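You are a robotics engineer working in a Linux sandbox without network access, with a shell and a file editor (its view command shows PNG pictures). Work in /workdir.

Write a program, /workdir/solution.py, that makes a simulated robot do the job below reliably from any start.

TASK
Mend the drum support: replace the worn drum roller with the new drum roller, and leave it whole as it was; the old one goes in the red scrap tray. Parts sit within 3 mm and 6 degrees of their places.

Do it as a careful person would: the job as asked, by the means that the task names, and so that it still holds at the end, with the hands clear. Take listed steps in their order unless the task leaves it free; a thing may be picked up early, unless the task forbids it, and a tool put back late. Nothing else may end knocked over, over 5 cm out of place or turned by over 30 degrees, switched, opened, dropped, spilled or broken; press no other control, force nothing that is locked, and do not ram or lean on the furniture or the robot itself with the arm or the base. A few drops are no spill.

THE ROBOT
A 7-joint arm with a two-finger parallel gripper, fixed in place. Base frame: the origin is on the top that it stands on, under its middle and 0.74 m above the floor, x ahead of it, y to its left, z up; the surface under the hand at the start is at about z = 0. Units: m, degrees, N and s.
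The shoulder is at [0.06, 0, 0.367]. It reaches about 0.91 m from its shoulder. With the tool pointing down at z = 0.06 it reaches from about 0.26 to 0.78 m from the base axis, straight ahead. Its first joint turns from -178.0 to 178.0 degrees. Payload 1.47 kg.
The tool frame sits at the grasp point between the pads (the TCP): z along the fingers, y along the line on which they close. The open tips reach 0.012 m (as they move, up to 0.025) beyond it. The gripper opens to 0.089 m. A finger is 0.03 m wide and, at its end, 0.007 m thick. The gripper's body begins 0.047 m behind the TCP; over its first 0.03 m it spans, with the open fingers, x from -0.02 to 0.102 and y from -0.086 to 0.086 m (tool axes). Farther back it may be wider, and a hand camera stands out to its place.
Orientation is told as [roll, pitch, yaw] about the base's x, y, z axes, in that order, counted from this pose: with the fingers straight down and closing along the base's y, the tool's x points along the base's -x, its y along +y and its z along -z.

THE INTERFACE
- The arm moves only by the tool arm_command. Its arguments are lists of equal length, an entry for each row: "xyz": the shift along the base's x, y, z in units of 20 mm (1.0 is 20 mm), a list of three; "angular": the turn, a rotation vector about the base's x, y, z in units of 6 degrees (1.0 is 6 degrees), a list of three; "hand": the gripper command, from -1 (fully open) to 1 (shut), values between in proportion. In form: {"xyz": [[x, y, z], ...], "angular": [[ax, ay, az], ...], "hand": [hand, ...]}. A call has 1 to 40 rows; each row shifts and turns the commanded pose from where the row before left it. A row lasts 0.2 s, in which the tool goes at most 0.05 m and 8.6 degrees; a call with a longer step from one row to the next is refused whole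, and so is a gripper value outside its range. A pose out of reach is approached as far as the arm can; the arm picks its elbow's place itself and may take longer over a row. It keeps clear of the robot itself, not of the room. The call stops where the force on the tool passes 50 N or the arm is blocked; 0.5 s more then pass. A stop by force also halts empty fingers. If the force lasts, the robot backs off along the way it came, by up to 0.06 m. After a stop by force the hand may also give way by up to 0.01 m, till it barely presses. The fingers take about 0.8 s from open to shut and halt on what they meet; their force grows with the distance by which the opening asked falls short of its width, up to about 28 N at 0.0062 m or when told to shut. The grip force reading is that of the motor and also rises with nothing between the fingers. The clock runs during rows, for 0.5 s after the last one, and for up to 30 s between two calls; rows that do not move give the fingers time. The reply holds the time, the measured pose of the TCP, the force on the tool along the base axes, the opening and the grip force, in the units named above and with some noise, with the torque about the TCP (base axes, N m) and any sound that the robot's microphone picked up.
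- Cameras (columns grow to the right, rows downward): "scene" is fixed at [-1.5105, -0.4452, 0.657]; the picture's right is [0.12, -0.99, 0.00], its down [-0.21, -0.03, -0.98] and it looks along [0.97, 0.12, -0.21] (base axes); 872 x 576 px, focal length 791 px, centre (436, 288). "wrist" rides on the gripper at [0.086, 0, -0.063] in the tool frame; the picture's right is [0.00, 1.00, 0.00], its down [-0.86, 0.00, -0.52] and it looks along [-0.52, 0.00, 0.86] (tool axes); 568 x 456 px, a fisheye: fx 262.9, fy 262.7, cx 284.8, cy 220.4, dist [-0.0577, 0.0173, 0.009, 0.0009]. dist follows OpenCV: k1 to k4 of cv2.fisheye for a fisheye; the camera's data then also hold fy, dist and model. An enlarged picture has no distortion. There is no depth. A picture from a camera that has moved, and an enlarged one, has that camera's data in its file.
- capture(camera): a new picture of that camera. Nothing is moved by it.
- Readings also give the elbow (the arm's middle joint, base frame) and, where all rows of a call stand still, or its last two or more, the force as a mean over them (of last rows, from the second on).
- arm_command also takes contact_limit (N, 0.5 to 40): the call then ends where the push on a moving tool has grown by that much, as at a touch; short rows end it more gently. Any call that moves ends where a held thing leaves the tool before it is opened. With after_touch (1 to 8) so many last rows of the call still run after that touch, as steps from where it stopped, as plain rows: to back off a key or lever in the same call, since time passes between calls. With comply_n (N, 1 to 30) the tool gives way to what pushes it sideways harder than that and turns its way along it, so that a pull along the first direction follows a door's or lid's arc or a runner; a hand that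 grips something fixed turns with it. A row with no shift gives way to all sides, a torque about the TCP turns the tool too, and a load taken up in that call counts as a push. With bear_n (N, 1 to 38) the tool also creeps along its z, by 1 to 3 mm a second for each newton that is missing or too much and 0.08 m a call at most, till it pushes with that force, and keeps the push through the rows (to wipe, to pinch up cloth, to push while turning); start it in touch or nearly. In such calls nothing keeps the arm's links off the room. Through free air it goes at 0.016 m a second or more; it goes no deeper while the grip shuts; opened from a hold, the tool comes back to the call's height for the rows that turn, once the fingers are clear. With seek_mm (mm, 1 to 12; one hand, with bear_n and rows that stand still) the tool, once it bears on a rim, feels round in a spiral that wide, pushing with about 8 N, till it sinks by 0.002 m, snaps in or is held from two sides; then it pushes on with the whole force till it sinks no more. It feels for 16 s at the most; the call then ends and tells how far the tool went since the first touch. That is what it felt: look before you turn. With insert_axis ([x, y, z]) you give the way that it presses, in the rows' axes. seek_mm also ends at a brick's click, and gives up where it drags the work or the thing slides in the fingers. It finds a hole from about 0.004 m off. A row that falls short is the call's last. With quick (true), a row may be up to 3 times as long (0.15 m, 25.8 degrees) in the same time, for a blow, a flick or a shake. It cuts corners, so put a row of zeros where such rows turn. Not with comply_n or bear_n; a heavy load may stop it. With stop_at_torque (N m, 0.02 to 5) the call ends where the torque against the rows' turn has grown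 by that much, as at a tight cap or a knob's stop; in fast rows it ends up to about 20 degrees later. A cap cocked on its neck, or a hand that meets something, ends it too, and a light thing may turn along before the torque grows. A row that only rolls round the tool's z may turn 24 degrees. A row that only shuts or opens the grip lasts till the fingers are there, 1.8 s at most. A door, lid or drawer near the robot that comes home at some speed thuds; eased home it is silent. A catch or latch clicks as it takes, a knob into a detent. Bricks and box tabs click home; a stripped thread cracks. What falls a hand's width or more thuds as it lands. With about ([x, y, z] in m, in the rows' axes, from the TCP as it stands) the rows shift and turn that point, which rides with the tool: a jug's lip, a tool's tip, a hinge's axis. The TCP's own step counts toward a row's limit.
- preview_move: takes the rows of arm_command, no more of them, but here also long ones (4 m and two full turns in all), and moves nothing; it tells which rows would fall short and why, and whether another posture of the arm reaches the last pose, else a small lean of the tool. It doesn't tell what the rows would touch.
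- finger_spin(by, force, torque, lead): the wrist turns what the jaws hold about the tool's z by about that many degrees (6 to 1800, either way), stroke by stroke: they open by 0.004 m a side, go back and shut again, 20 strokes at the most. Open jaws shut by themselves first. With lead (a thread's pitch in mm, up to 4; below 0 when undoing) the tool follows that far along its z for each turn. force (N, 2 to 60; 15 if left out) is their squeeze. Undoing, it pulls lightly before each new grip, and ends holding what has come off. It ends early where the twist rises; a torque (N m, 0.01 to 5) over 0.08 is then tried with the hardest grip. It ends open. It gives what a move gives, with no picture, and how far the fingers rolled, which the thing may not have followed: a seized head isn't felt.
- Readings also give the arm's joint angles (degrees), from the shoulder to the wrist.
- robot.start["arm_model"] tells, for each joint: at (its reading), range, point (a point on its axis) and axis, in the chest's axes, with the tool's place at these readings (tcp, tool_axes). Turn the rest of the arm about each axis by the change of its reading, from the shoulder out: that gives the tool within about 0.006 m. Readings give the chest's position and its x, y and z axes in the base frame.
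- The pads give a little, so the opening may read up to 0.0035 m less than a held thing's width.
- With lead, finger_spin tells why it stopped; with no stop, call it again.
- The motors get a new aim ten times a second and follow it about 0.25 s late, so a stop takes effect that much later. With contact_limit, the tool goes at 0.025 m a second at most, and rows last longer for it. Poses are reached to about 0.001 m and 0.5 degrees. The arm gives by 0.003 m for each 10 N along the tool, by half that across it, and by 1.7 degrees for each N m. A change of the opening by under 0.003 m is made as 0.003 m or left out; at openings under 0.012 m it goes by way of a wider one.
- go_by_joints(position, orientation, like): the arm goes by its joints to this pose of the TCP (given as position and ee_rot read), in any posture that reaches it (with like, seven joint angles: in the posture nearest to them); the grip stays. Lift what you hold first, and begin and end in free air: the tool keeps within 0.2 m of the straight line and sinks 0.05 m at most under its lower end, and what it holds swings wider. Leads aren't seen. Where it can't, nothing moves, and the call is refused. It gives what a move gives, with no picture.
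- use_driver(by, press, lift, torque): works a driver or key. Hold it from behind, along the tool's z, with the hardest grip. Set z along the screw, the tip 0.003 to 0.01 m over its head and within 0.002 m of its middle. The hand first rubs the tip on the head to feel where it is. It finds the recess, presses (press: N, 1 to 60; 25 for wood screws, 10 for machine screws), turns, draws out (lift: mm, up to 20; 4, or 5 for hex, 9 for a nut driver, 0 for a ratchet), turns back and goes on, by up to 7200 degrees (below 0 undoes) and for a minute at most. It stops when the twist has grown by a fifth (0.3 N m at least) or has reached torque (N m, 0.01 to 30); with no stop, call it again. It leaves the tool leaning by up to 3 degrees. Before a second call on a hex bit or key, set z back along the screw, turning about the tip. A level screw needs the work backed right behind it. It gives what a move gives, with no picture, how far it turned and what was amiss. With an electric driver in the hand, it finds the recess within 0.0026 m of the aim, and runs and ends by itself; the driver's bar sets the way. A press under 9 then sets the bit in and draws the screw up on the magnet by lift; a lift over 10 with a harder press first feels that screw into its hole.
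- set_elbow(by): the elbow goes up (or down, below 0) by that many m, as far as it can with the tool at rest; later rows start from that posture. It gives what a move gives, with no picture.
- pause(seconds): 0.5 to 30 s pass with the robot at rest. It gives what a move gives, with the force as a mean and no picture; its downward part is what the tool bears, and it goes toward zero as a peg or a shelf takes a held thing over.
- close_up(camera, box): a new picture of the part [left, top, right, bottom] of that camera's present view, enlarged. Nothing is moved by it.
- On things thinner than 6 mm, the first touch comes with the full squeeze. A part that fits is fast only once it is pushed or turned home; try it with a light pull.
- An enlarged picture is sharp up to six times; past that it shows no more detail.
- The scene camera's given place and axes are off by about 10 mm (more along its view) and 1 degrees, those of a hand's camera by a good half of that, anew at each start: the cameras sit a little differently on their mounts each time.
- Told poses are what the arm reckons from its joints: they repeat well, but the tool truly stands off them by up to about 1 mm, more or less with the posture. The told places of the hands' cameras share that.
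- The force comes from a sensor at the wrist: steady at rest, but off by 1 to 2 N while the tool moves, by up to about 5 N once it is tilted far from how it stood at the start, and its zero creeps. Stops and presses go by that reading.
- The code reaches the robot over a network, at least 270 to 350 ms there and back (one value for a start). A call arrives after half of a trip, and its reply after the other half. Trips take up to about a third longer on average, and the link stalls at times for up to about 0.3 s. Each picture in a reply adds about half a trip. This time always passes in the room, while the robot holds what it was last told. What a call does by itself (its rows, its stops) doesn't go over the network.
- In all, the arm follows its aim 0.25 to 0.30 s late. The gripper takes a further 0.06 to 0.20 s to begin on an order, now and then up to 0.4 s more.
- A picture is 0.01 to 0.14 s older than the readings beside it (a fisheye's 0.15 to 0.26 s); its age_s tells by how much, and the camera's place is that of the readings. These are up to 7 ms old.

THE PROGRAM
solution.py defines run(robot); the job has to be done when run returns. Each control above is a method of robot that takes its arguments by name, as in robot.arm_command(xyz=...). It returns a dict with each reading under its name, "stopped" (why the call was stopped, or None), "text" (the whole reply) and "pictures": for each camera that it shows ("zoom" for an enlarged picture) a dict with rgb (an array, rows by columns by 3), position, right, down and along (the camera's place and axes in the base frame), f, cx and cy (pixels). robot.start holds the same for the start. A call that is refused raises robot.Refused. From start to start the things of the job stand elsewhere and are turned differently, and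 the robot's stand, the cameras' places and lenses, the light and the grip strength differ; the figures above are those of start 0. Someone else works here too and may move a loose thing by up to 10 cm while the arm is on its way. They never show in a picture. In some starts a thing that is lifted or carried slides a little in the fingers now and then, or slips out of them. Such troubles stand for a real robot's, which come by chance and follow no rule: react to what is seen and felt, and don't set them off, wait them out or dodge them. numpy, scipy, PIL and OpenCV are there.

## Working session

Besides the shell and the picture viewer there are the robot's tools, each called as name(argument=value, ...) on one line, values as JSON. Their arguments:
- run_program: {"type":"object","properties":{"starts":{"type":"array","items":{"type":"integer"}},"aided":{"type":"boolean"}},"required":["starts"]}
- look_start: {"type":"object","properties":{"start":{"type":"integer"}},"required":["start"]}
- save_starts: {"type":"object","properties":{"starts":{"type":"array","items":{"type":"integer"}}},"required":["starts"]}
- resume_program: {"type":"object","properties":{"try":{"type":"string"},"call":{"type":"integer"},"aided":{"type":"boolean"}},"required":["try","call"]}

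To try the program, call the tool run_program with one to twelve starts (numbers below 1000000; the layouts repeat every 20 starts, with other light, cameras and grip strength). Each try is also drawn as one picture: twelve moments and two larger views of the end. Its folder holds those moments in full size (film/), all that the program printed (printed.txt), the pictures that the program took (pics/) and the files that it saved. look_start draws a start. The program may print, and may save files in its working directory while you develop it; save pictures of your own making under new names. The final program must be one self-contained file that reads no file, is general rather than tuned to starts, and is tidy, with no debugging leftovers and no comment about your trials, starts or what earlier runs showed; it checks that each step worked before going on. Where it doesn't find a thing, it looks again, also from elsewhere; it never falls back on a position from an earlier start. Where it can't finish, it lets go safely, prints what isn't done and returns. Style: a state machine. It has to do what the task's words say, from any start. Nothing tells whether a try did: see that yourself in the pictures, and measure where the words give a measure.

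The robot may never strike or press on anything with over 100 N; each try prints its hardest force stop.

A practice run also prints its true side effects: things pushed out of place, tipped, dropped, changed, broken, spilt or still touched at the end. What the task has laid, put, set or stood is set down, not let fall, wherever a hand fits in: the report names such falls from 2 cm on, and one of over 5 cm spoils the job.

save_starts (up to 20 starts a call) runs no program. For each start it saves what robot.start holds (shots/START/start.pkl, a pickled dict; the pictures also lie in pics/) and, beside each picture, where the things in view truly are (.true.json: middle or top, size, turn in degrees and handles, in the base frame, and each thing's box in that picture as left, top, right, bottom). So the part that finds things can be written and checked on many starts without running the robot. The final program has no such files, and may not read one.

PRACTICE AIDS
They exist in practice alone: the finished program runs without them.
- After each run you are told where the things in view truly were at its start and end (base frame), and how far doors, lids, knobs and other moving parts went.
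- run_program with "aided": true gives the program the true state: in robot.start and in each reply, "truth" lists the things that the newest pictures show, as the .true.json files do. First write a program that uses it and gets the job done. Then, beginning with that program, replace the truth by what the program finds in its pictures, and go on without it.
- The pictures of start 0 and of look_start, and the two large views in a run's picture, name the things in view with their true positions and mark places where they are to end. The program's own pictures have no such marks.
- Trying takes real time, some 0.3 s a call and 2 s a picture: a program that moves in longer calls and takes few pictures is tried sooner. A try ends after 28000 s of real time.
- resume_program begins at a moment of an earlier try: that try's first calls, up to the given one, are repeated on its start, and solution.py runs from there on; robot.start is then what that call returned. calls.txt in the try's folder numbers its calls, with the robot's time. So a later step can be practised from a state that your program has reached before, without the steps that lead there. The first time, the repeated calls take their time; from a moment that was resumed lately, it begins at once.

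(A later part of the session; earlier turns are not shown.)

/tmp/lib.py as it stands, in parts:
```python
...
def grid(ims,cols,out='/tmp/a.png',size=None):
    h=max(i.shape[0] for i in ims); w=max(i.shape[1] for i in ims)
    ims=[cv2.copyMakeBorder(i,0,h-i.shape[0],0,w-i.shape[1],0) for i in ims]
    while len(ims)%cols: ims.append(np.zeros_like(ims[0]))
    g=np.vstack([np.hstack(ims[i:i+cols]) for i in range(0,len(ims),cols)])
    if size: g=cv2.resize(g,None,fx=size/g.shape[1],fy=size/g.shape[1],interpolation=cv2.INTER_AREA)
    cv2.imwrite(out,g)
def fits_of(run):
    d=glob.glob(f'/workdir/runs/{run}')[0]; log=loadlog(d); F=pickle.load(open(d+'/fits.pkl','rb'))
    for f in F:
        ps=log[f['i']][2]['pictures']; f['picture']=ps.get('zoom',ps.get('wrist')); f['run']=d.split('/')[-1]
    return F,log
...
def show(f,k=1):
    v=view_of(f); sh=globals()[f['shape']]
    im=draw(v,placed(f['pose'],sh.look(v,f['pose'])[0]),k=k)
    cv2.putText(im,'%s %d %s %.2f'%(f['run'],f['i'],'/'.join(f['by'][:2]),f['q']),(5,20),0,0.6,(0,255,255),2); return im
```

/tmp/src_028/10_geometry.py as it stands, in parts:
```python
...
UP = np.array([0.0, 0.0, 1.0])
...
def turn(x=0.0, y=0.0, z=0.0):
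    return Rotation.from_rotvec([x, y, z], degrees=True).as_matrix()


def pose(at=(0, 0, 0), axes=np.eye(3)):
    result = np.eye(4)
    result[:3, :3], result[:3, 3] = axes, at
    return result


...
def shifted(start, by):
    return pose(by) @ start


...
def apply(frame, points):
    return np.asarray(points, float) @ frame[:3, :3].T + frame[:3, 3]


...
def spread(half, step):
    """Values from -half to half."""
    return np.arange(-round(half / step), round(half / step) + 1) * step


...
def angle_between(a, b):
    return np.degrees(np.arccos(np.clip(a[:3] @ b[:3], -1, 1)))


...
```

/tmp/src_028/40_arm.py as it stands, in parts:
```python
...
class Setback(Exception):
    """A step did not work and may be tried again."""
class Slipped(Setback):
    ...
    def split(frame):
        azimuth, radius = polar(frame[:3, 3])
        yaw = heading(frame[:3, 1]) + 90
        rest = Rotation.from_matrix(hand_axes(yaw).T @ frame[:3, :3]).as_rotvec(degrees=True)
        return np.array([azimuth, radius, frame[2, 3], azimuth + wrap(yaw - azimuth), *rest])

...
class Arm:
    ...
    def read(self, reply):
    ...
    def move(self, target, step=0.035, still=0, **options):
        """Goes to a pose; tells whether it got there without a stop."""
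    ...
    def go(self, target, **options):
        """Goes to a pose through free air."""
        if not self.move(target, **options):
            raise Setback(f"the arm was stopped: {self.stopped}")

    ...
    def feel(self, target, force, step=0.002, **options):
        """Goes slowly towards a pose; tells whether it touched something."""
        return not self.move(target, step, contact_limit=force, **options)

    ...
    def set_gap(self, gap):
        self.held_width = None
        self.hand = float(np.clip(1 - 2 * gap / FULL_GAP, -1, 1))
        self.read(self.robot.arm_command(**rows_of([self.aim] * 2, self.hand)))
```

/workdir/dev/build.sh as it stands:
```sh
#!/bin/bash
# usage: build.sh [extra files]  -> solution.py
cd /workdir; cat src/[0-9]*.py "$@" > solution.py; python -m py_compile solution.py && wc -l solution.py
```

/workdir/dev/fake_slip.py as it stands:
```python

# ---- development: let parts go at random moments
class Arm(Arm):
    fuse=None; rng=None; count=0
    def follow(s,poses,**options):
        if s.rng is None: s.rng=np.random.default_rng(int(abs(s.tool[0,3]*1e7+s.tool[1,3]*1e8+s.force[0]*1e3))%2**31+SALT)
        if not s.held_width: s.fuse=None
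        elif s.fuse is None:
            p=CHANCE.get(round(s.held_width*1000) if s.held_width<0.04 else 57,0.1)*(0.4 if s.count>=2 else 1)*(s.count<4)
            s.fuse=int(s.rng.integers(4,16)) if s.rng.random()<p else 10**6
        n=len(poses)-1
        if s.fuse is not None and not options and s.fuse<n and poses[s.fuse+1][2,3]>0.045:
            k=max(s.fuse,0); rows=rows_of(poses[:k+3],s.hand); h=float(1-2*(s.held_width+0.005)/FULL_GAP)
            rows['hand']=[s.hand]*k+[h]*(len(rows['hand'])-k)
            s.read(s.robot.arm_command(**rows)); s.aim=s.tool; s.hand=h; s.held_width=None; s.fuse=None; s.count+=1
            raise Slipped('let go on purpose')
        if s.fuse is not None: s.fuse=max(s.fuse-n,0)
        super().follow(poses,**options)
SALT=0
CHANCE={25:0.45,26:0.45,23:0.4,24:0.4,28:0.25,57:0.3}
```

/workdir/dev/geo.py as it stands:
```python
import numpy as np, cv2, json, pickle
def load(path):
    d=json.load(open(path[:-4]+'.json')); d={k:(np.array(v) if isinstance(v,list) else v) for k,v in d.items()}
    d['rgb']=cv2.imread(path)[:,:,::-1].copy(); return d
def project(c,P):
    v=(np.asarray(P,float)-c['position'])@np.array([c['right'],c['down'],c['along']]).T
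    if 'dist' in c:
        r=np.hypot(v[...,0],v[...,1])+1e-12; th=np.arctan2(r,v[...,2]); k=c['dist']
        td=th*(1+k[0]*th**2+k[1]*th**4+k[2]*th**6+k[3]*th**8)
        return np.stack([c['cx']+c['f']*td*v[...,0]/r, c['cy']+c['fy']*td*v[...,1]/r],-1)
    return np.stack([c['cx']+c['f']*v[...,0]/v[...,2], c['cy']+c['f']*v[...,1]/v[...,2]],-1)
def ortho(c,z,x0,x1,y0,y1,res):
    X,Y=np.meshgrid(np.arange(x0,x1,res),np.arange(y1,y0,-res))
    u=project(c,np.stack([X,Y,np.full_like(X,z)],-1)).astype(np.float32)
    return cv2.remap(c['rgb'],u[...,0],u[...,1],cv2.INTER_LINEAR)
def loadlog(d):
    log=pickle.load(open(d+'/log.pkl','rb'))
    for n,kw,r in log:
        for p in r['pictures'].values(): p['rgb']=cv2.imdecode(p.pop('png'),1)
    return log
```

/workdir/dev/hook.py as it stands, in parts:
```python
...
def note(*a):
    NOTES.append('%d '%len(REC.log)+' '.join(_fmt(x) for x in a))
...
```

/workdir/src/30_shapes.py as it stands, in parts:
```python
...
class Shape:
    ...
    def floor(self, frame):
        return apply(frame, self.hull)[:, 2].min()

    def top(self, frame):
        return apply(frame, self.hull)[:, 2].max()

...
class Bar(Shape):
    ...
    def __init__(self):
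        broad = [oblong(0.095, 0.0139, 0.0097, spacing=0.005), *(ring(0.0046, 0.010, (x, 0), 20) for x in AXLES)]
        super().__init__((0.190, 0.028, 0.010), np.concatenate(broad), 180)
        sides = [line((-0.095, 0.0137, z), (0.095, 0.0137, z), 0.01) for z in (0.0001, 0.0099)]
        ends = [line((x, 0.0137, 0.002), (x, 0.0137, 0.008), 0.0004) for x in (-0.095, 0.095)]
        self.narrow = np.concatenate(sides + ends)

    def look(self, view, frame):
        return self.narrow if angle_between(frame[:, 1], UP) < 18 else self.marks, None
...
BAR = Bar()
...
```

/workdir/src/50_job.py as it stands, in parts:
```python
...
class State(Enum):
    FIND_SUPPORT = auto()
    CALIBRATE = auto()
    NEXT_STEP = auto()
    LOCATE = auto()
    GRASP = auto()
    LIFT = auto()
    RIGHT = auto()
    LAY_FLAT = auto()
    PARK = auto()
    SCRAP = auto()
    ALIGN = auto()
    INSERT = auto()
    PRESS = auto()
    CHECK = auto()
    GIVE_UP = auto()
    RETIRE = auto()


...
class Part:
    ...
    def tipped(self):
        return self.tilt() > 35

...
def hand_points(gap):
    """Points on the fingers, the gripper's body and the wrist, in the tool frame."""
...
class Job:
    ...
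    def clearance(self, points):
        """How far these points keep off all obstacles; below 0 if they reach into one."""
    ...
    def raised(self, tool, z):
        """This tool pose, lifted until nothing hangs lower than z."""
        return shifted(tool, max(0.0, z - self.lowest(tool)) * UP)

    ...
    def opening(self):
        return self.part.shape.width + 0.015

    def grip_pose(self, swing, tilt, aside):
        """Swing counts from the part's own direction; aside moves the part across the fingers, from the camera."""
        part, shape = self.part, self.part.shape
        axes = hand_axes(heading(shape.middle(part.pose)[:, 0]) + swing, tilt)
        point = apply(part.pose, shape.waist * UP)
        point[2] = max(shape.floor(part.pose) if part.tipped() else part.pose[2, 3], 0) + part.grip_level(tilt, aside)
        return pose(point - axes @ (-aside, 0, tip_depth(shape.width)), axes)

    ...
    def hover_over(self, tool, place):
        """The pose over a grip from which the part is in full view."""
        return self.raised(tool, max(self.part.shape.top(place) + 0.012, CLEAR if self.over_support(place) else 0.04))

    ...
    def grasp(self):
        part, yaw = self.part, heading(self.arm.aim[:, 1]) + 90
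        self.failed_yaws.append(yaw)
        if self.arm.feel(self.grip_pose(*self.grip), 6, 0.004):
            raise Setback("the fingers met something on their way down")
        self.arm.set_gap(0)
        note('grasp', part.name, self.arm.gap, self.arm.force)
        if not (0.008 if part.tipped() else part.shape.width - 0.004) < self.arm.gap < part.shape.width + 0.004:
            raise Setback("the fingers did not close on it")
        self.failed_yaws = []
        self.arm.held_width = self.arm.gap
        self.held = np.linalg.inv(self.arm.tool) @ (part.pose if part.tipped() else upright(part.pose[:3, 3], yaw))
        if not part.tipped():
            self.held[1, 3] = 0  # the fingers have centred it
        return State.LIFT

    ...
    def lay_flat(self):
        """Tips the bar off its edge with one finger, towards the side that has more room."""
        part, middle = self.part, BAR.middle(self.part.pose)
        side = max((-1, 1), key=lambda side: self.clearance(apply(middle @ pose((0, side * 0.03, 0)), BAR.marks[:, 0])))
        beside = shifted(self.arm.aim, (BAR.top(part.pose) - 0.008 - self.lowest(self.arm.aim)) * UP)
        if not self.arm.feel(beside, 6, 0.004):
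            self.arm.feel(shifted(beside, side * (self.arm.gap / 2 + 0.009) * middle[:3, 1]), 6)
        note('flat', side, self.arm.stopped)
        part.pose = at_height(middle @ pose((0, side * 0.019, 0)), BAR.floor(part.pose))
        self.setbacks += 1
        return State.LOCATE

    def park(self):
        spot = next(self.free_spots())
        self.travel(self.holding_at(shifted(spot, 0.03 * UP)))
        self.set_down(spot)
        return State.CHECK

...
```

View /tmp/a.png

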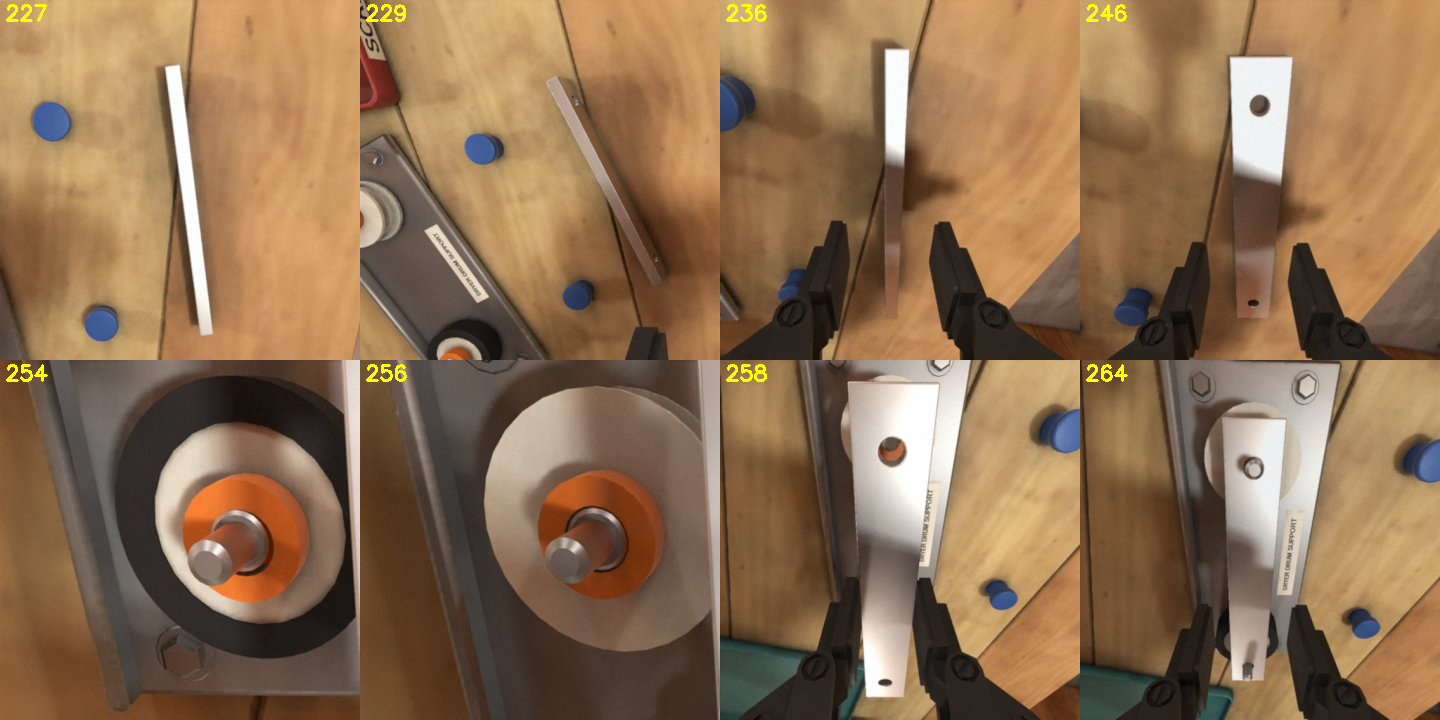

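```bash
cd /workdir; printf 'SALT=5\nCHANCE={25:0,26:0,23:0,24:0,27:0.85,28:0.85,57:0}\n' > /tmp/baronly.py; dev/build.sh dev/hook.py dev/fake_slip.py /tmp/baronly.py
```

```text
1435 solution.py
```

run_program(starts=[0,1,2,3,5,7,10,16], aided=true)

```text
start 0: the program ran to its end; ended at 448 s after 275 calls; force stops 0; side effects: none; picture: runs/031_start0/film.png
truly, at the start (base frame, m): support bracket middle [0.355, 0.234, 0.037], turned 15.0 degrees; new drum roller middle [0.01, 0.243, 0.016], turned -6.0 degrees; idler pulley middle [0.427, 0.254, 0.028], turned 15.0 degrees; keeper bar middle [0.355, 0.234, 0.057], turned 15.0 degrees; axle cap middle [0.282, 0.215, 0.073], turned 15.0 degrees; axle cap middle [0.427, 0.254, 0.073], turned 15.0 degrees; worn drum roller middle [0.282, 0.215, 0.028], turned 15.0 degrees; red scrap tray top [0.639, 0.261, 0.004], turned -2.0 degrees; drum support leaflet middle [0.344, 0.57, 0.133], turned 0.0 degrees
truly, at the end (base frame, m): support bracket middle [0.354, 0.233, 0.037], turned 15.0 degrees; new drum roller middle [0.282, 0.215, 0.028], turned -81.0 degrees; idler pulley middle [0.426, 0.252, 0.028], turned 15.0 degrees; keeper bar middle [0.355, 0.234, 0.057], turned 14.0 degrees; axle cap middle [0.282, 0.214, 0.073], turned 16.0 degrees; axle cap middle [0.427, 0.252, 0.073], turned 14.0 degrees; worn drum roller middle [0.637, 0.263, 0.016], turned 24.0 degrees; spares tray middle [0.066, 0.297, 0.007], turned -6.0 degrees; drum support leaflet middle [0.344, 0.57, 0.133], turned 0.0 degrees; scrap tray middle [0.64, 0.261, 0.015], turned -2.0 degrees
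truly, parts that move: brown mailing carton back wall turns from 90 (shut) to 0 (open) degrees: 178 at the start, 178 to 178 on the way, 178 at the end; brown mailing carton back top flap turns from 90 (shut) to 0 (open) degrees: 0 at the start, 0 to 0 on the way, 0 at the end; brown mailing carton back bottom flap turns from 90 (shut) to 0 (open) degrees: 0 at the start, 0 to 0 on the way, 0 at the end; brown mailing carton front top flap turns from 90 (shut) to 0 (open) degrees: 0 at the start, 0 to 0 on the way, 0 at the end; brown mailing carton left top flap turns from 90 (shut) to 0 (open) degrees: 0 at the start, 0 to 0 on the way, 0 at the end; brown mailing carton left wall turns from 90 (shut) to 0 (open) degrees: 2 at the start, 2 to 2 on the way, 2 at the end
keeper bar, park: let go on purpose
keeper bar, lift: let go on purpose
The roller is replaced.

start 1: the program ran to its end; ended at 647 s after 366 calls; force stops 0; side effects: none; picture: runs/031_start1/film.png
truly, at the start (base frame, m): support bracket middle [0.22, -0.383, 0.037], turned 128.0 degrees; new drum roller middle [0.492, -0.616, 0.016], turned 135.0 degrees; idler pulley middle [0.174, -0.324, 0.028], turned 128.0 degrees; keeper bar middle [0.22, -0.383, 0.057], turned 128.0 degrees; axle cap middle [0.266, -0.443, 0.073], turned 128.0 degrees; axle cap middle [0.174, -0.324, 0.073], turned 128.0 degrees; worn drum roller middle [0.266, -0.443, 0.028], turned 128.0 degrees; red scrap tray top [0.065, -0.205, 0.004], turned 131.0 degrees; scrap tray middle [0.065, -0.205, 0.015], turned 131.0 degrees; drum support leaflet middle [0.032, -0.617, 0.133], turned 139.0 degrees
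truly, at the end (base frame, m): support bracket middle [0.221, -0.382, 0.037], turned 128.0 degrees; new drum roller middle [0.267, -0.441, 0.028], turned 140.0 degrees; idler pulley middle [0.174, -0.323, 0.028], turned 128.0 degrees; keeper bar middle [0.221, -0.382, 0.057], turned 128.0 degrees; axle cap middle [0.174, -0.323, 0.073], turned 3.0 degrees; axle cap middle [0.267, -0.441, 0.073], turned -116.0 degrees; worn drum roller middle [0.066, -0.225, 0.016], turned 92.0 degrees; red scrap tray top [0.065, -0.205, 0.004], turned 131.0 degrees; drum support leaflet middle [0.032, -0.617, 0.133], turned 139.0 degrees; spares tray middle [0.414, -0.623, 0.007], turned 135.0 degrees; scrap tray middle [0.065, -0.205, 0.015], turned 131.0 degrees
truly, parts that move: brown mailing carton front bottom flap turns from 90 (shut) to 0 (open) degrees: 0 at the start, 0 to 0 on the way, 0 at the end
new roller, lift: it slipped out of the fingers
keeper bar, align: let go on purpose
keeper bar, align: let go on purpose
cap of the pulley's axle, locate: it is not where it was expected
cap of the roller's axle, locate: it is not where it was expected
The roller is replaced.

start 2: the program ran to its end; ended at 464 s after 276 calls; force stops 0; side effects: none; picture: runs/031_start2/film.png
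truly, at the start (base frame, m): support bracket middle [0.466, -0.167, 0.037], turned 176.0 degrees; new drum roller middle [0.837, -0.181, 0.016], turned -175.0 degrees; idler pulley middle [0.391, -0.162, 0.028], turned 176.0 degrees; keeper bar middle [0.466, -0.167, 0.057], turned 176.0 degrees; axle cap middle [0.541, -0.172, 0.073], turned 176.0 degrees; axle cap middle [0.391, -0.162, 0.073], turned 176.0 degrees; worn drum roller middle [0.541, -0.172, 0.028], turned 176.0 degrees; red scrap tray top [0.194, -0.212, 0.004], turned 172.0 degrees
truly, at the end (base frame, m): support bracket middle [0.466, -0.166, 0.037], turned 176.0 degrees; new drum roller middle [0.541, -0.171, 0.028], turned -164.0 degrees; idler pulley middle [0.391, -0.162, 0.028], turned 176.0 degrees; keeper bar middle [0.466, -0.166, 0.057], turned 176.0 degrees; axle cap middle [0.541, -0.171, 0.073], turned 177.0 degrees; axle cap middle [0.391, -0.162, 0.073], turned 178.0 degrees; worn drum roller middle [0.195, -0.208, 0.016], turned 123.0 degrees; red scrap tray top [0.194, -0.212, 0.004], turned 172.0 degrees; spares tray middle [0.792, -0.245, 0.007], turned -175.0 degrees; drum support leaflet middle [0.52, -0.513, 0.133], turned -176.0 degrees; scrap tray middle [0.194, -0.212, 0.015], turned 172.0 degrees
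keeper bar, park: let go on purpose
keeper bar, align: let go on purpose
The roller is replaced.

start 3: the program ran to its end; ended at 452 s after 288 calls; force stops 0; side effects: none; picture: runs/031_start3/film.png
truly, at the start (base frame, m): support bracket middle [0.447, 0.16, 0.037], turned -153.0 degrees; new drum roller middle [0.684, 0.421, 0.016], turned -134.0 degrees; idler pulley middle [0.38, 0.126, 0.028], turned -153.0 degrees; keeper bar middle [0.447, 0.16, 0.057], turned -153.0 degrees; axle cap middle [0.513, 0.194, 0.073], turned -153.0 degrees; axle cap middle [0.38, 0.126, 0.073], turned -153.0 degrees; worn drum roller middle [0.513, 0.194, 0.028], turned -153.0 degrees; red scrap tray top [0.283, -0.009, 0.004], turned -141.0 degrees; drum support leaflet middle [0.701, -0.006, 0.133], turned -133.0 degrees; scrap tray middle [0.283, -0.009, 0.015], turned -141.0 degrees
truly, at the end (base frame, m): support bracket middle [0.447, 0.16, 0.037], turned -153.0 degrees; new drum roller middle [0.514, 0.194, 0.028], turned -141.0 degrees; idler pulley middle [0.38, 0.126, 0.028], turned -153.0 degrees; keeper bar middle [0.391, 0.214, 0.005], turned -151.0 degrees; axle spacer middle [0.513, 0.195, 0.046], turned -152.0 degrees; axle spacer middle [0.38, 0.126, 0.046], turned -153.0 degrees; axle cap middle [0.459, 0.301, 0.01], turned -153.0 degrees; axle cap middle [0.326, 0.232, 0.01], turned -153.0 degrees; worn drum roller middle [0.299, -0.01, 0.016], turned 178.0 degrees; red scrap tray top [0.283, -0.009, 0.004], turned -141.0 degrees; scrap tray middle [0.283, -0.009, 0.015], turned -141.0 degrees; drum support leaflet middle [0.701, -0.006, 0.133], turned -133.0 degrees; spares tray middle [0.692, 0.344, 0.007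], turned -134.0 degrees
keeper bar, align: let go on purpose
keeper bar, lift: let go on purpose
keeper bar, grasp: the fingers met something on their way down
keeper bar, grasp: the fingers met something on their way down
keeper bar, grasp: the fingers met something on their way down
keeper bar, grasp: the fingers met something on their way down
keeper bar, grasp: the fingers met something on their way down
keeper bar, grasp: the fingers met something on their way down
keeper bar, grasp: the fingers met something on their way down
keeper bar, grasp: the fingers met something on their way down
keeper bar, grasp: the fingers met something on their way down
keeper bar, grasp: the fingers met something on their way down
keeper bar, grasp: the fingers met something on their way down
keeper bar, grasp: the fingers met something on their way down
Not done: fit the keeper bar
Not done: fit the cap of the pulley's axle
Not done: fit the cap of the roller's axle

start 5: the program ran to its end; ended at 592 s after 334 calls; force stops 0; side effects: none; picture: runs/031_start5/film.png
truly, at the start (base frame, m): support bracket middle [0.368, 0.223, 0.037], turned 12.0 degrees; new drum roller middle [0.007, 0.243, 0.016], turned -5.0 degrees; idler pulley middle [0.441, 0.238, 0.028], turned 12.0 degrees; keeper bar middle [0.368, 0.223, 0.057], turned 12.0 degrees; axle cap middle [0.295, 0.208, 0.073], turned 12.0 degrees; axle cap middle [0.441, 0.238, 0.073], turned 12.0 degrees; worn drum roller middle [0.295, 0.208, 0.028], turned 12.0 degrees; red scrap tray top [0.656, 0.27, 0.004], turned 27.0 degrees; scrap tray middle [0.656, 0.27, 0.015], turned 27.0 degrees
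truly, at the end (base frame, m): support bracket middle [0.368, 0.221, 0.037], turned 11.0 degrees; new drum roller middle [0.294, 0.208, 0.028], turned -93.0 degrees; idler pulley middle [0.441, 0.236, 0.028], turned 11.0 degrees; keeper bar middle [0.368, 0.222, 0.057], turned 11.0 degrees; axle cap middle [0.294, 0.207, 0.073], turned 15.0 degrees; axle cap middle [0.441, 0.236, 0.073], turned 11.0 degrees; worn drum roller middle [0.659, 0.271, 0.016], turned 24.0 degrees; red scrap tray top [0.657, 0.27, 0.004], turned 27.0 degrees; spares tray middle [0.062, 0.297, 0.007], turned -6.0 degrees; drum support leaflet middle [0.347, 0.554, 0.133], turned -3.0 degrees; scrap tray middle [0.657, 0.27, 0.015], turned 27.0 degrees
keeper bar, locate: it is not where it was expected
keeper bar, align: let go on purpose
keeper bar, align: let go on purpose
keeper bar, grasp: the fingers met something on their way down
keeper bar, grasp: the fingers met something on their way down
keeper bar, grasp: the fingers met something on their way down
keeper bar, grasp: the fingers met something on their way down
The roller is replaced.

start 7: the program ran to its end; ended at 501 s after 283 calls; force stops 0; side effects: none; picture: runs/031_start7/film.png
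truly, at the start (base frame, m): support bracket middle [0.4, 0.145, 0.037], turned -121.0 degrees; new drum roller middle [0.65, 0.395, 0.016], turned -134.0 degrees; idler pulley middle [0.361, 0.081, 0.028], turned -121.0 degrees; keeper bar middle [0.4, 0.145, 0.057], turned -121.0 degrees; axle spacer middle [0.438, 0.21, 0.046], turned -121.0 degrees; axle cap middle [0.438, 0.21, 0.073], turned -121.0 degrees; axle cap middle [0.361, 0.081, 0.073], turned -121.0 degrees; worn drum roller middle [0.438, 0.21, 0.028], turned -121.0 degrees; red scrap tray top [0.243, -0.043, 0.004], turned -121.0 degrees; drum support leaflet middle [0.671, -0.019, 0.133], turned -135.0 degrees; scrap tray middle [0.243, -0.043, 0.015], turned -121.0 degrees
truly, at the end (base frame, m): support bracket middle [0.4, 0.145, 0.037], turned -121.0 degrees; new drum roller middle [0.439, 0.21, 0.028], turned -109.0 degrees; idler pulley middle [0.361, 0.081, 0.028], turned -121.0 degrees; keeper bar middle [0.349, 0.195, 0.011], turned -128.0 degrees; axle spacer middle [0.438, 0.209, 0.046], turned -120.0 degrees; axle spacer middle [0.361, 0.081, 0.046], turned -121.0 degrees; axle cap middle [0.335, 0.271, 0.01], turned -121.0 degrees; axle cap middle [0.28, 0.181, 0.01], turned -121.0 degrees; worn drum roller middle [0.263, -0.051, 0.016], turned 166.0 degrees; red scrap tray top [0.243, -0.043, 0.004], turned -121.0 degrees; scrap tray middle [0.243, -0.043, 0.015], turned -121.0 degrees; spares tray middle [0.658, 0.317, 0.007], turned -135.0 degrees; drum support leaflet middle [0.671, -0.019, 0.133], turned -135.0 degrees
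truly, parts that move: brown mailing carton back wall turns from 90 (shut) to 0 (open) degrees: 178 at the start, 178 to 178 on the way, 178 at the end
keeper bar, park: let go on purpose
keeper bar, align: let go on purpose
keeper bar, grasp: the fingers met something on their way down
keeper bar, grasp: the fingers met something on their way down
keeper bar, grasp: the fingers met something on their way down
keeper bar, grasp: the fingers met something on their way down
keeper bar, grasp: the fingers met something on their way down
keeper bar, grasp: the fingers met something on their way down
keeper bar, grasp: the fingers met something on their way down
keeper bar, grasp: the fingers met something on their way down
keeper bar, grasp: the fingers met something on their way down
keeper bar, grasp: the fingers met something on their way down
keeper bar, grasp: the fingers met something on their way down
keeper bar, grasp: the fingers met something on their way down
keeper bar, grasp: the fingers met something on their way down
Not done: fit the keeper bar
Not done: fit the cap of the pulley's axle
Not done: fit the cap of the roller's axle

start 10: the program ran to its end; ended at 482 s after 296 calls; force stops 0; side effects: none; picture: runs/031_start10/film.png
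truly, at the start (base frame, m): support bracket middle [0.38, 0.278, 0.037], turned -142.0 degrees; new drum roller middle [0.655, 0.534, 0.016], turned -128.0 degrees; idler pulley middle [0.321, 0.232, 0.028], turned -142.0 degrees; keeper bar middle [0.38, 0.278, 0.057], turned -142.0 degrees; axle cap middle [0.44, 0.324, 0.073], turned -142.0 degrees; axle cap middle [0.321, 0.232, 0.073], turned -142.0 degrees; worn drum roller middle [0.44, 0.324, 0.028], turned -142.0 degrees; red scrap tray top [0.225, 0.081, 0.004], turned -105.0 degrees; drum support leaflet middle [0.681, 0.102, 0.133], turned -136.0 degrees; scrap tray middle [0.225, 0.081, 0.015], turned -105.0 degrees
truly, at the end (base frame, m): 
keeper bar, park: let go on purpose
keeper bar, align: let go on purpose
keeper bar, grasp: the fingers met something on their way down
keeper bar, grasp: the fingers met something on their way down
keeper bar, grasp: the fingers met something on their way down
keeper bar, grasp: the fingers met something on their way down
keeper bar, grasp: the fingers met something on their way down
keeper bar, grasp: the fingers met something on their way down
keeper bar, grasp: the fingers met something on their way down
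keeper bar, grasp: the fingers met something on their way down
keeper bar, grasp: the fingers met something on their way down
keeper bar, grasp: the fingers met something on their way down
keeper bar, grasp: the fingers met something on their way down
keeper bar, grasp: the fingers met something on their way down
keeper bar, grasp: the fingers met something on their way down
Not done: fit the keeper bar
Not done: fit the cap of the pulley's axle
Not done: fit the cap of the roller's axle

start 16: the program ran to its end; ended at 463 s after 302 calls; force stops 0; side effects: none; picture: runs/031_start16/film.png
truly, at the start (base frame, m): support bracket middle [0.525, -0.196, 0.037], turned 156.0 degrees; new drum roller middle [0.84, -0.185, 0.016], turned -180.0 degrees; idler pulley middle [0.457, -0.166, 0.028], turned 156.0 degrees; keeper bar middle [0.525, -0.196, 0.057], turned 156.0 degrees; axle cap middle [0.594, -0.227, 0.073], turned 156.0 degrees; axle cap middle [0.457, -0.166, 0.073], turned 156.0 degrees; worn drum roller middle [0.594, -0.227, 0.028], turned 156.0 degrees; red scrap tray top [0.234, -0.196, 0.004], turned -143.0 degrees; drum support leaflet middle [0.499, -0.511, 0.133], turned 176.0 degrees; scrap tray middle [0.234, -0.196, 0.015], turned -143.0 degrees
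truly, at the end (base frame, m): support bracket middle [0.524, -0.196, 0.037], turned 156.0 degrees; new drum roller middle [0.84, -0.185, 0.016], turned -180.0 degrees; idler pulley middle [0.456, -0.166, 0.028], turned 156.0 degrees; keeper bar middle [0.563, -0.133, 0.005], turned 154.0 degrees; axle spacer middle [0.6, -0.064, 0.006], turned 159.0 degrees; axle spacer middle [0.456, -0.166, 0.046], turned 156.0 degrees; axle cap middle [0.642, -0.117, 0.01], turned 156.0 degrees; axle cap middle [0.506, -0.055, 0.01], turned 156.0 degrees; worn drum roller middle [0.231, -0.197, 0.016], turned 131.0 degrees; red scrap tray top [0.234, -0.196, 0.004], turned -143.0 degrees; spares tray middle [0.79, -0.245, 0.007], turned -180.0 degrees; drum support leaflet middle [0.499, -0.511, 0.133], turned 176.0 degrees; scrap tray middle [0.234, -0.196, 0.015], turned -143.0 degrees
keeper bar, park: let go on purpose
keeper bar, grasp: the fingers met something on their way down
keeper bar, grasp: the fingers met something on their way down
keeper bar, grasp: the fingers met something on their way down
keeper bar, grasp: the fingers met something on their way down
keeper bar, grasp: the fingers met something on their way down
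keeper bar, grasp: the fingers met something on their way down
keeper bar, grasp: the fingers met something on their way down
keeper bar, grasp: the fingers met something on their way down
keeper bar, grasp: the fingers met something on their way down
keeper bar, grasp: the fingers met something on their way down
keeper bar, grasp: the fingers met something on their way down
keeper bar, grasp: the fingers met something on their way down
keeper bar, grasp: the fingers met something on their way down
keeper bar, grasp: the fingers met something on their way down
keeper bar, grasp: the fingers met something on their way down
keeper bar, grasp: the fingers met something on their way down
keeper bar, grasp: the fingers met something on their way down
keeper bar, grasp: the fingers met something on their way down
keeper bar, grasp: the fingers met something on their way down
keeper bar, grasp: the fingers met something on their way down
keeper bar, grasp: the fingers met something on their way down
keeper bar, grasp: the fingers met something on their way down
keeper bar, grasp: the fingers met something on their way down
keeper bar, grasp: the fingers met something on their way down
keeper bar, grasp: the fingers met something on their way down
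keeper bar, grasp: the fingers met something on their way down
keeper bar, grasp: the fingers met something on their way down
Not done: take off the keeper bar
Not done: fit the new roller
Not done: fit the spacer
Not done: fit the keeper bar
Not done: fit the cap of the pulley's axle
Not done: fit the cap of the roller's axle
```

```bash
cd /workdir; cat > /tmp/v31.py <<'E'
exec(open('/tmp/lib.py').read())
ims=[]
for r in ('3','7','10','16','5'):
    F,log=fits_of('031_start'+r); notes=open(f'/workdir/runs/031_start{r}/notes.txt').read().splitlines()
    i=int([l for l in notes if 'met something' in l][0].split()[0])
    fs=[f for f in F if f['shape']=='BAR' and f['i']<i]; k=max(f['i'] for f in fs)
    f=max([f for f in fs if f['i']==k],key=lambda f:f['q']); ims.append(show(f))
    print(r,[l[:120] for l in notes if i-8<int(l.split()[0])<=i][-3:], 'tcp z',log[i-1][2]['position'][2],'tilt',round(angle_between(f['pose'][:,2],UP)))
F,log=fits_of('031_start5'); fs=[f for f in F if f['shape']=='BAR']; ims.append(show(fs[0])); print([(f['i'],round(f['q'],2)) for f in fs[:6]])
grid(ims,3,size=1500)
E
python /tmp/v31.py; grep -n -B3 -A6 -m1 'not where' runs/031_start5/notes.txt | cut -c1-160
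```

```text
3 ['204 grip keeper bar (0, np.float64(-10.0), np.float64(-0.007333333333333332)) 17.45', '209 locate keeper bar [0.2, 0.4, 1.2] [-0.0, 0.0, 0.0] 0.7406', '211 !! keeper bar, grasp: the fingers met something on their way down'] tcp z 0.0368 tilt 4
7 ['192 grip keeper bar (0, np.float64(0.0), np.float64(0.0)) 10.08', '197 locate keeper bar [-0.8, 0.9, 0.4] [0.0, -0.0, 0.1] 0.9039', '199 !! keeper bar, grasp: the fingers met something on their way down'] tcp z 0.0355 tilt 15
10 ['204 grip keeper bar (0, np.float64(0.0), np.float64(0.0)) 20.65', '209 locate keeper bar [1.3, 0.7, 1.0] [-0.0, 0.0, 0.0] 0.751', '211 !! keeper bar, grasp: the fingers met something on their way down'] tcp z 0.0347 tilt 3
16 ['67 grip keeper bar (0, np.float64(0.0), np.float64(0.0)) 16.97', '72 locate keeper bar [0.3, -0.5, -0.3] [0.0, 0.0, -0.1] 0.8413', '74 !! keeper bar, grasp: the fingers met something on their way down'] tcp z 0.0344 tilt 1
5 ['225 grip keeper bar (0, np.float64(8.0), 0.012) 15.8', '230 locate keeper bar [-0.2, 0.8, -0.2] [0.0, -0.0, -0.1] 0.7428', '232 !! keeper bar, grasp: the fingers met something on their way down'] tcp z 0.0454 tilt 3
[(52, np.float64(0.8)), (60, np.float64(0.85)), (60, np.float64(0.85)), (65, np.float64(0.82)), (175, np.float64(0.16)), (175, np.float64(0.35))]
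63-171 check spacer [0.0, -0.2, 0.6] [0.0, 0.0, -0.0] 0.705
64-173 grip keeper bar (0, np.float64(0.0), np.float64(0.0)) 0.0006257
65-176 locate keeper bar [-7.2, 14.2, 12.9] [88.6, -12.8, 10.6] 0.3494
66:176 !! keeper bar, locate: it is not where it was expected
67-181 first 0.028 [0.313, 0.0423, 0.005] 2.856 0.9119
68-183 second 0.028 [0.3132, 0.0425, 0.0052] 1.335 1 -0.0005465
69-184 grip keeper bar (0, np.float64(0.0), np.float64(0.0)) 0.003619
70-189 locate keeper bar [0.0, 0.3, -0.4] [-0.0, 0.0, -0.0] 0.8245
71-192 grasp keeper bar 0.0279 [-0.4, 0.1, 0.7]
72-193 tug keeper bar [-0.8, 0.5, -1.1] 0
```

View /tmp/a.png

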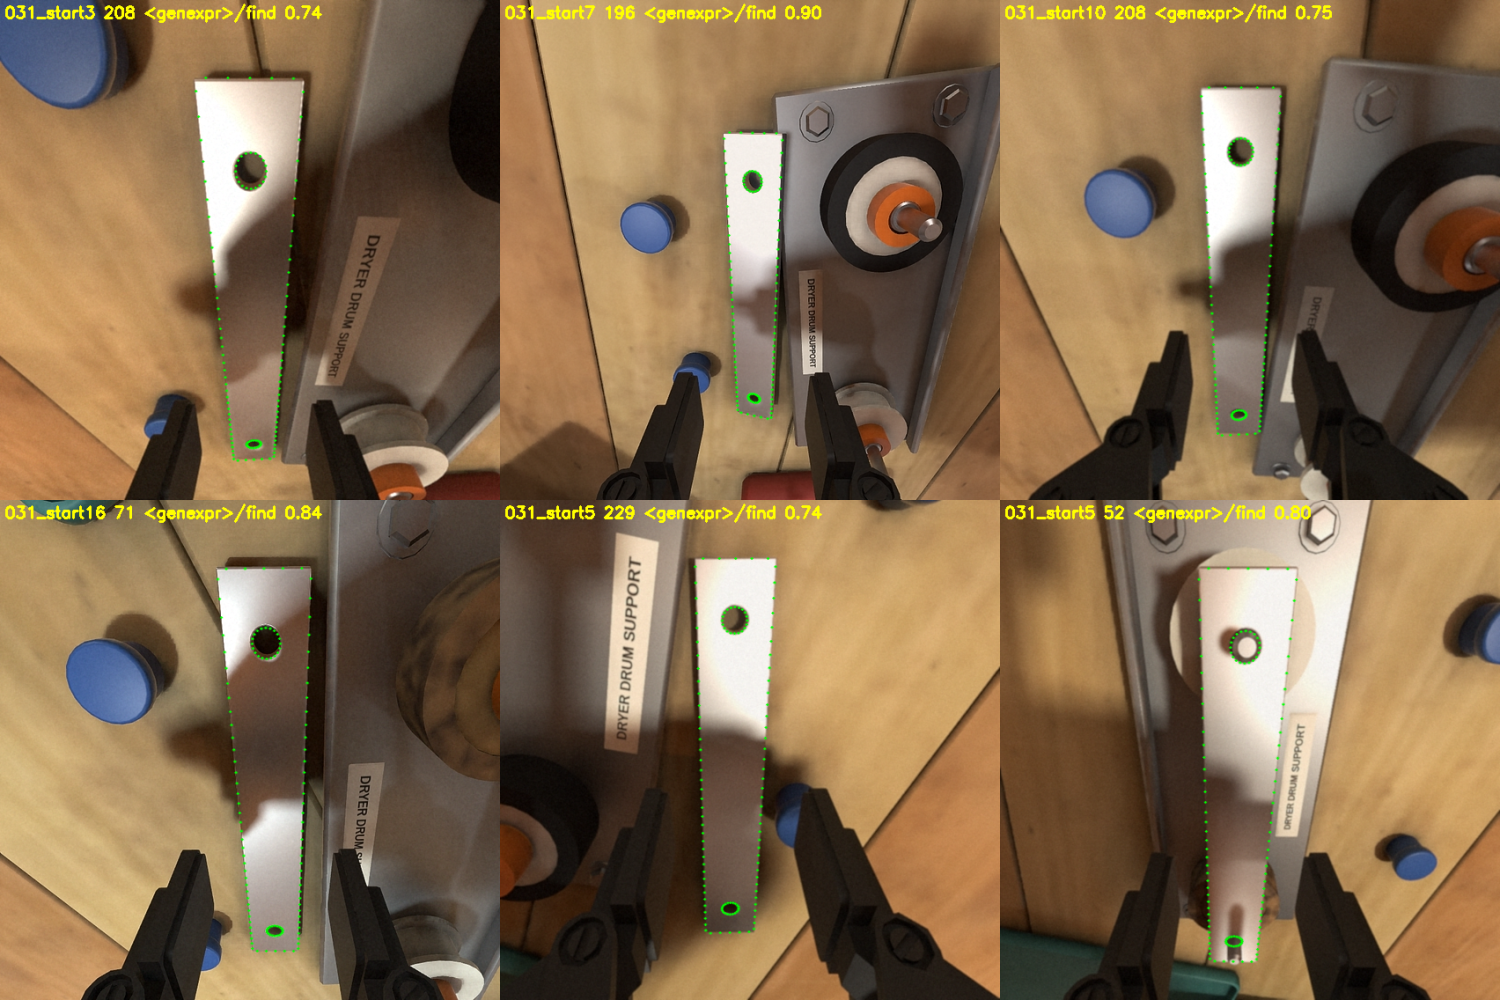

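```bash
cd /workdir; python - <<'E'
def sub(p,old,new):
    s=open(p).read(); assert s.count(old)==1,(old,s.count(old)); open(p,'w').write(s.replace(old,new))
p='src/30_shapes.py'
sub(p,'''        self.narrow = np.concatenate(sides + ends)
''','''        self.narrow = np.concatenate(sides + ends)
        self.hull = np.array(list(itertools.product(spread(0.095, 0.019), (-0.014, 0.014), (0, 0.010))))
''')
p='src/50_job.py'
sub(p,"    LAY_FLAT = auto()\n","    LAY_FLAT = auto()\n    DRAG = auto()\n")
sub(p,"apply(middle @ pose((0, side * 0.03, 0)), BAR.marks[:, 0])","apply(middle @ pose((0, side * 0.03, 0)), BAR.hull)")
sub(p,'''            raise Setback("the fingers met something on their way down")
''','''            if len(self.failed_yaws) % 2 == 0 and not (part.mounted or part.tipped()):
                return State.DRAG
            raise Setback("the fingers met something on their way down")
''')
sub(p,'''    def park(self):''','''    def drag(self):
        """Draws a loose part out of a tight spot, with the shut fingers pressed on its top."""
        part, tool = self.part, self.grip_pose(*self.grip)
        points = np.concatenate([apply(tool, hand_points(self.opening())), apply(part.pose, part.shape.hull)])
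        ways = [0.02 * turn(z=angle)[:, 0] for angle in range(0, 360, 15)]
        way = max(ways, key=lambda way: self.clearance(points + way))
        self.arm.go(self.hover_over(tool, part.pose))
        self.arm.set_gap(0)
        if self.arm.feel(self.raised(tool, part.shape.floor(part.pose) + part.shape.height / 2), 3):
            self.arm.move(shifted(self.arm.aim, way), 0.002, bear_n=5, insert_axis=[0, 0, -1])
            part.pose = shifted(part.pose, way)
        note('drag', part.name, way, self.arm.force, self.arm.stopped)
        self.arm.go(self.hover_over(self.arm.aim, part.pose))
        self.setbacks += 1
        return State.LOCATE

    def park(self):''')
E
dev/build.sh dev/hook.py dev/fake_slip.py /tmp/baronly.py; awk 'length>120{print FILENAME": "FNR": "length}' src/*.py
```

```text
1455 solution.py
src/50_job.py: 283: 121
src/50_job.py: 696: 127
src/50_job.py: 698: 122
```

run_program(starts=[3,7,10,16], aided=true)

```text
start 3: the program ran to its end; ended at 487 s after 297 calls; force stops 0; side effects: none; picture: runs/032_start3/film.png
truly, at the start (base frame, m): support bracket middle [0.447, 0.16, 0.037], turned -153.0 degrees; new drum roller middle [0.684, 0.421, 0.016], turned -134.0 degrees; idler pulley middle [0.38, 0.126, 0.028], turned -153.0 degrees; keeper bar middle [0.447, 0.16, 0.057], turned -153.0 degrees; axle cap middle [0.513, 0.194, 0.073], turned -153.0 degrees; axle cap middle [0.38, 0.126, 0.073], turned -153.0 degrees; worn drum roller middle [0.513, 0.194, 0.028], turned -153.0 degrees; red scrap tray top [0.283, -0.009, 0.004], turned -141.0 degrees; drum support leaflet middle [0.701, -0.006, 0.133], turned -133.0 degrees; scrap tray middle [0.283, -0.009, 0.015], turned -141.0 degrees
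truly, at the end (base frame, m): support bracket middle [0.446, 0.16, 0.037], turned -152.0 degrees; new drum roller middle [0.513, 0.195, 0.028], turned -141.0 degrees; idler pulley middle [0.38, 0.126, 0.028], turned -152.0 degrees; keeper bar middle [0.446, 0.16, 0.057], turned -152.0 degrees; axle cap middle [0.513, 0.195, 0.073], turned -152.0 degrees; axle cap middle [0.38, 0.125, 0.073], turned -152.0 degrees; worn drum roller middle [0.301, -0.009, 0.016], turned 179.0 degrees; red scrap tray top [0.283, -0.009, 0.004], turned -141.0 degrees; drum support leaflet middle [0.701, -0.006, 0.133], turned -133.0 degrees; spares tray middle [0.692, 0.343, 0.007], turned -134.0 degrees; scrap tray middle [0.283, -0.009, 0.015], turned -141.0 degrees
truly, parts that move: brown mailing carton back wall turns from 90 (shut) to 0 (open) degrees: 178 at the start, 178 to 178 on the way, 178 at the end
keeper bar, align: let go on purpose
keeper bar, grasp: the fingers met something on their way down
keeper bar, lift: let go on purpose
The roller is replaced.

start 7: the program ran to its end; ended at 663 s after 366 calls; force stops 0; side effects: none; picture: runs/032_start7/film.png
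truly, at the start (base frame, m): support bracket middle [0.4, 0.145, 0.037], turned -121.0 degrees; new drum roller middle [0.65, 0.395, 0.016], turned -134.0 degrees; idler pulley middle [0.361, 0.081, 0.028], turned -121.0 degrees; keeper bar middle [0.4, 0.145, 0.057], turned -121.0 degrees; axle spacer middle [0.438, 0.21, 0.046], turned -121.0 degrees; axle cap middle [0.438, 0.21, 0.073], turned -121.0 degrees; axle cap middle [0.361, 0.081, 0.073], turned -121.0 degrees; worn drum roller middle [0.438, 0.21, 0.028], turned -121.0 degrees; red scrap tray top [0.243, -0.043, 0.004], turned -121.0 degrees; drum support leaflet middle [0.671, -0.019, 0.133], turned -135.0 degrees; scrap tray middle [0.243, -0.043, 0.015], turned -121.0 degrees
truly, at the end (base frame, m): support bracket middle [0.399, 0.146, 0.037], turned -121.0 degrees; new drum roller middle [0.438, 0.21, 0.028], turned -109.0 degrees; idler pulley middle [0.361, 0.081, 0.028], turned -121.0 degrees; keeper bar middle [0.4, 0.146, 0.057], turned -121.0 degrees; axle spacer middle [0.437, 0.209, 0.046], turned -121.0 degrees; axle cap middle [0.438, 0.21, 0.073], turned -120.0 degrees; axle cap middle [0.361, 0.081, 0.073], turned -120.0 degrees; worn drum roller middle [0.264, -0.052, 0.016], turned 167.0 degrees; red scrap tray top [0.243, -0.043, 0.004], turned -121.0 degrees; spares tray middle [0.658, 0.317, 0.007], turned -135.0 degrees; drum support leaflet middle [0.671, -0.019, 0.133], turned -135.0 degrees; scrap tray middle [0.243, -0.043, 0.015], turned -121.0 degrees
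truly, parts that move: brown mailing carton back wall turns from 90 (shut) to 0 (open) degrees: 178 at the start, 178 to 178 on the way, 178 at the end
keeper bar, park: let go on purpose
keeper bar, align: let go on purpose
keeper bar, grasp: the fingers met something on their way down
keeper bar, align: let go on purpose
keeper bar, grasp: the fingers met something on their way down
keeper bar, grasp: the fingers met something on their way down
keeper bar, grasp: the fingers met something on their way down
The roller is replaced.

start 10: the program ran to its end; ended at 960 s after 709 calls; force stops 0; side effects: ds clip1 on the floor; picture: runs/032_start10/film.png
truly, at the start (base frame, m): support bracket middle [0.38, 0.278, 0.037], turned -142.0 degrees; new drum roller middle [0.655, 0.534, 0.016], turned -128.0 degrees; idler pulley middle [0.321, 0.232, 0.028], turned -142.0 degrees; keeper bar middle [0.38, 0.278, 0.057], turned -142.0 degrees; axle cap middle [0.44, 0.324, 0.073], turned -142.0 degrees; axle cap middle [0.321, 0.232, 0.073], turned -142.0 degrees; worn drum roller middle [0.44, 0.324, 0.028], turned -142.0 degrees; red scrap tray top [0.225, 0.081, 0.004], turned -105.0 degrees; drum support leaflet middle [0.681, 0.102, 0.133], turned -136.0 degrees; scrap tray middle [0.225, 0.081, 0.015], turned -105.0 degrees
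truly, at the end (base frame, m): support bracket middle [0.38, 0.278, 0.037], turned -142.0 degrees; new drum roller middle [0.44, 0.324, 0.028], turned -132.0 degrees; idler pulley middle [0.321, 0.231, 0.028], turned -143.0 degrees; keeper bar middle [0.381, 0.278, 0.057], turned -143.0 degrees; axle cap middle [0.321, 0.232, 0.073], turned -154.0 degrees; axle cap middle [-0.779, 0.94, -0.728], turned 7.0 degrees; worn drum roller middle [0.241, 0.087, 0.016], turned -155.0 degrees; red scrap tray top [0.225, 0.081, 0.004], turned -105.0 degrees
keeper bar, park: let go on purpose
keeper bar, align: let go on purpose
keeper bar, grasp: the fingers met something on their way down
keeper bar, grasp: the fingers did not close on it
keeper bar, grasp: the fingers met something on their way down
cap of the pulley's axle, locate: it is not where it was expected
cap of the roller's axle, locate: it is not where it was expected
cap of the roller's axle, locate: it is out of reach
cap of the roller's axle, locate: the arm was stopped: stopped in row 6: the arm was blocked (arm near the robot's body); the commanded pose is now the measured one
cap of the roller's axle, locate: it found no way there; nothing moved
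cap of the roller's axle, locate: the arm was stopped: stopped in row 3: the arm was blocked (arm near the robot's body); the commanded pose is now the measured one
cap of the roller's axle, locate: the arm was stopped: stopped in row 3: the arm was blocked (arm near the robot's body); the commanded pose is now the measured one
cap of the roller's axle, locate: it was not found
cap of the roller's axle, locate: the arm was stopped: stopped in row 39: the arm was blocked (arm near the robot's body); the commanded pose is now the measured one
cap of the roller's axle, locate: it found no way there; nothing moved
cap of the roller's axle, locate: the arm was stopped: stopped in row 3: the arm was blocked (arm near the robot's body); the commanded pose is now the measured one
cap of the roller's axle, locate: it is out of reach
cap of the roller's axle, locate: it was not found
cap of the roller's axle, locate: it was not found
cap of the roller's axle, locate: it is out of reach
Not done: fit the cap of the roller's axle

start 16: the program ran to its end; ended at 535 s after 301 calls; force stops 0; side effects: none; picture: runs/032_start16/film.png
truly, at the start (base frame, m): support bracket middle [0.525, -0.196, 0.037], turned 156.0 degrees; new drum roller middle [0.84, -0.185, 0.016], turned -180.0 degrees; idler pulley middle [0.457, -0.166, 0.028], turned 156.0 degrees; keeper bar middle [0.525, -0.196, 0.057], turned 156.0 degrees; axle cap middle [0.594, -0.227, 0.073], turned 156.0 degrees; axle cap middle [0.457, -0.166, 0.073], turned 156.0 degrees; worn drum roller middle [0.594, -0.227, 0.028], turned 156.0 degrees; red scrap tray top [0.234, -0.196, 0.004], turned -143.0 degrees; drum support leaflet middle [0.499, -0.511, 0.133], turned 176.0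 degrees; scrap tray middle [0.234, -0.196, 0.015], turned -143.0 degrees
truly, at the end (base frame, m): support bracket middle [0.523, -0.197, 0.037], turned 156.0 degrees; new drum roller middle [0.592, -0.228, 0.028], turned 168.0 degrees; idler pulley middle [0.455, -0.166, 0.028], turned 156.0 degrees; keeper bar middle [0.523, -0.197, 0.057], turned 156.0 degrees; axle cap middle [0.592, -0.228, 0.073], turned -119.0 degrees; axle cap middle [0.455, -0.166, 0.073], turned 159.0 degrees; worn drum roller middle [0.233, -0.197, 0.016], turned 131.0 degrees; red scrap tray top [0.234, -0.196, 0.004], turned -143.0 degrees; spares tray middle [0.79, -0.245, 0.007], turned 180.0 degrees; drum support leaflet middle [0.499, -0.511, 0.133], turned 176.0 degrees; scrap tray middle [0.234, -0.196, 0.015], turned -143.0 degrees
keeper bar, park: let go on purpose
keeper bar, park: let go on purpose
keeper bar, park: it did not come to rest where it should
keeper bar, park: let go on purpose
cap of the roller's axle, locate: it is not where it was expected
The roller is replaced.
```

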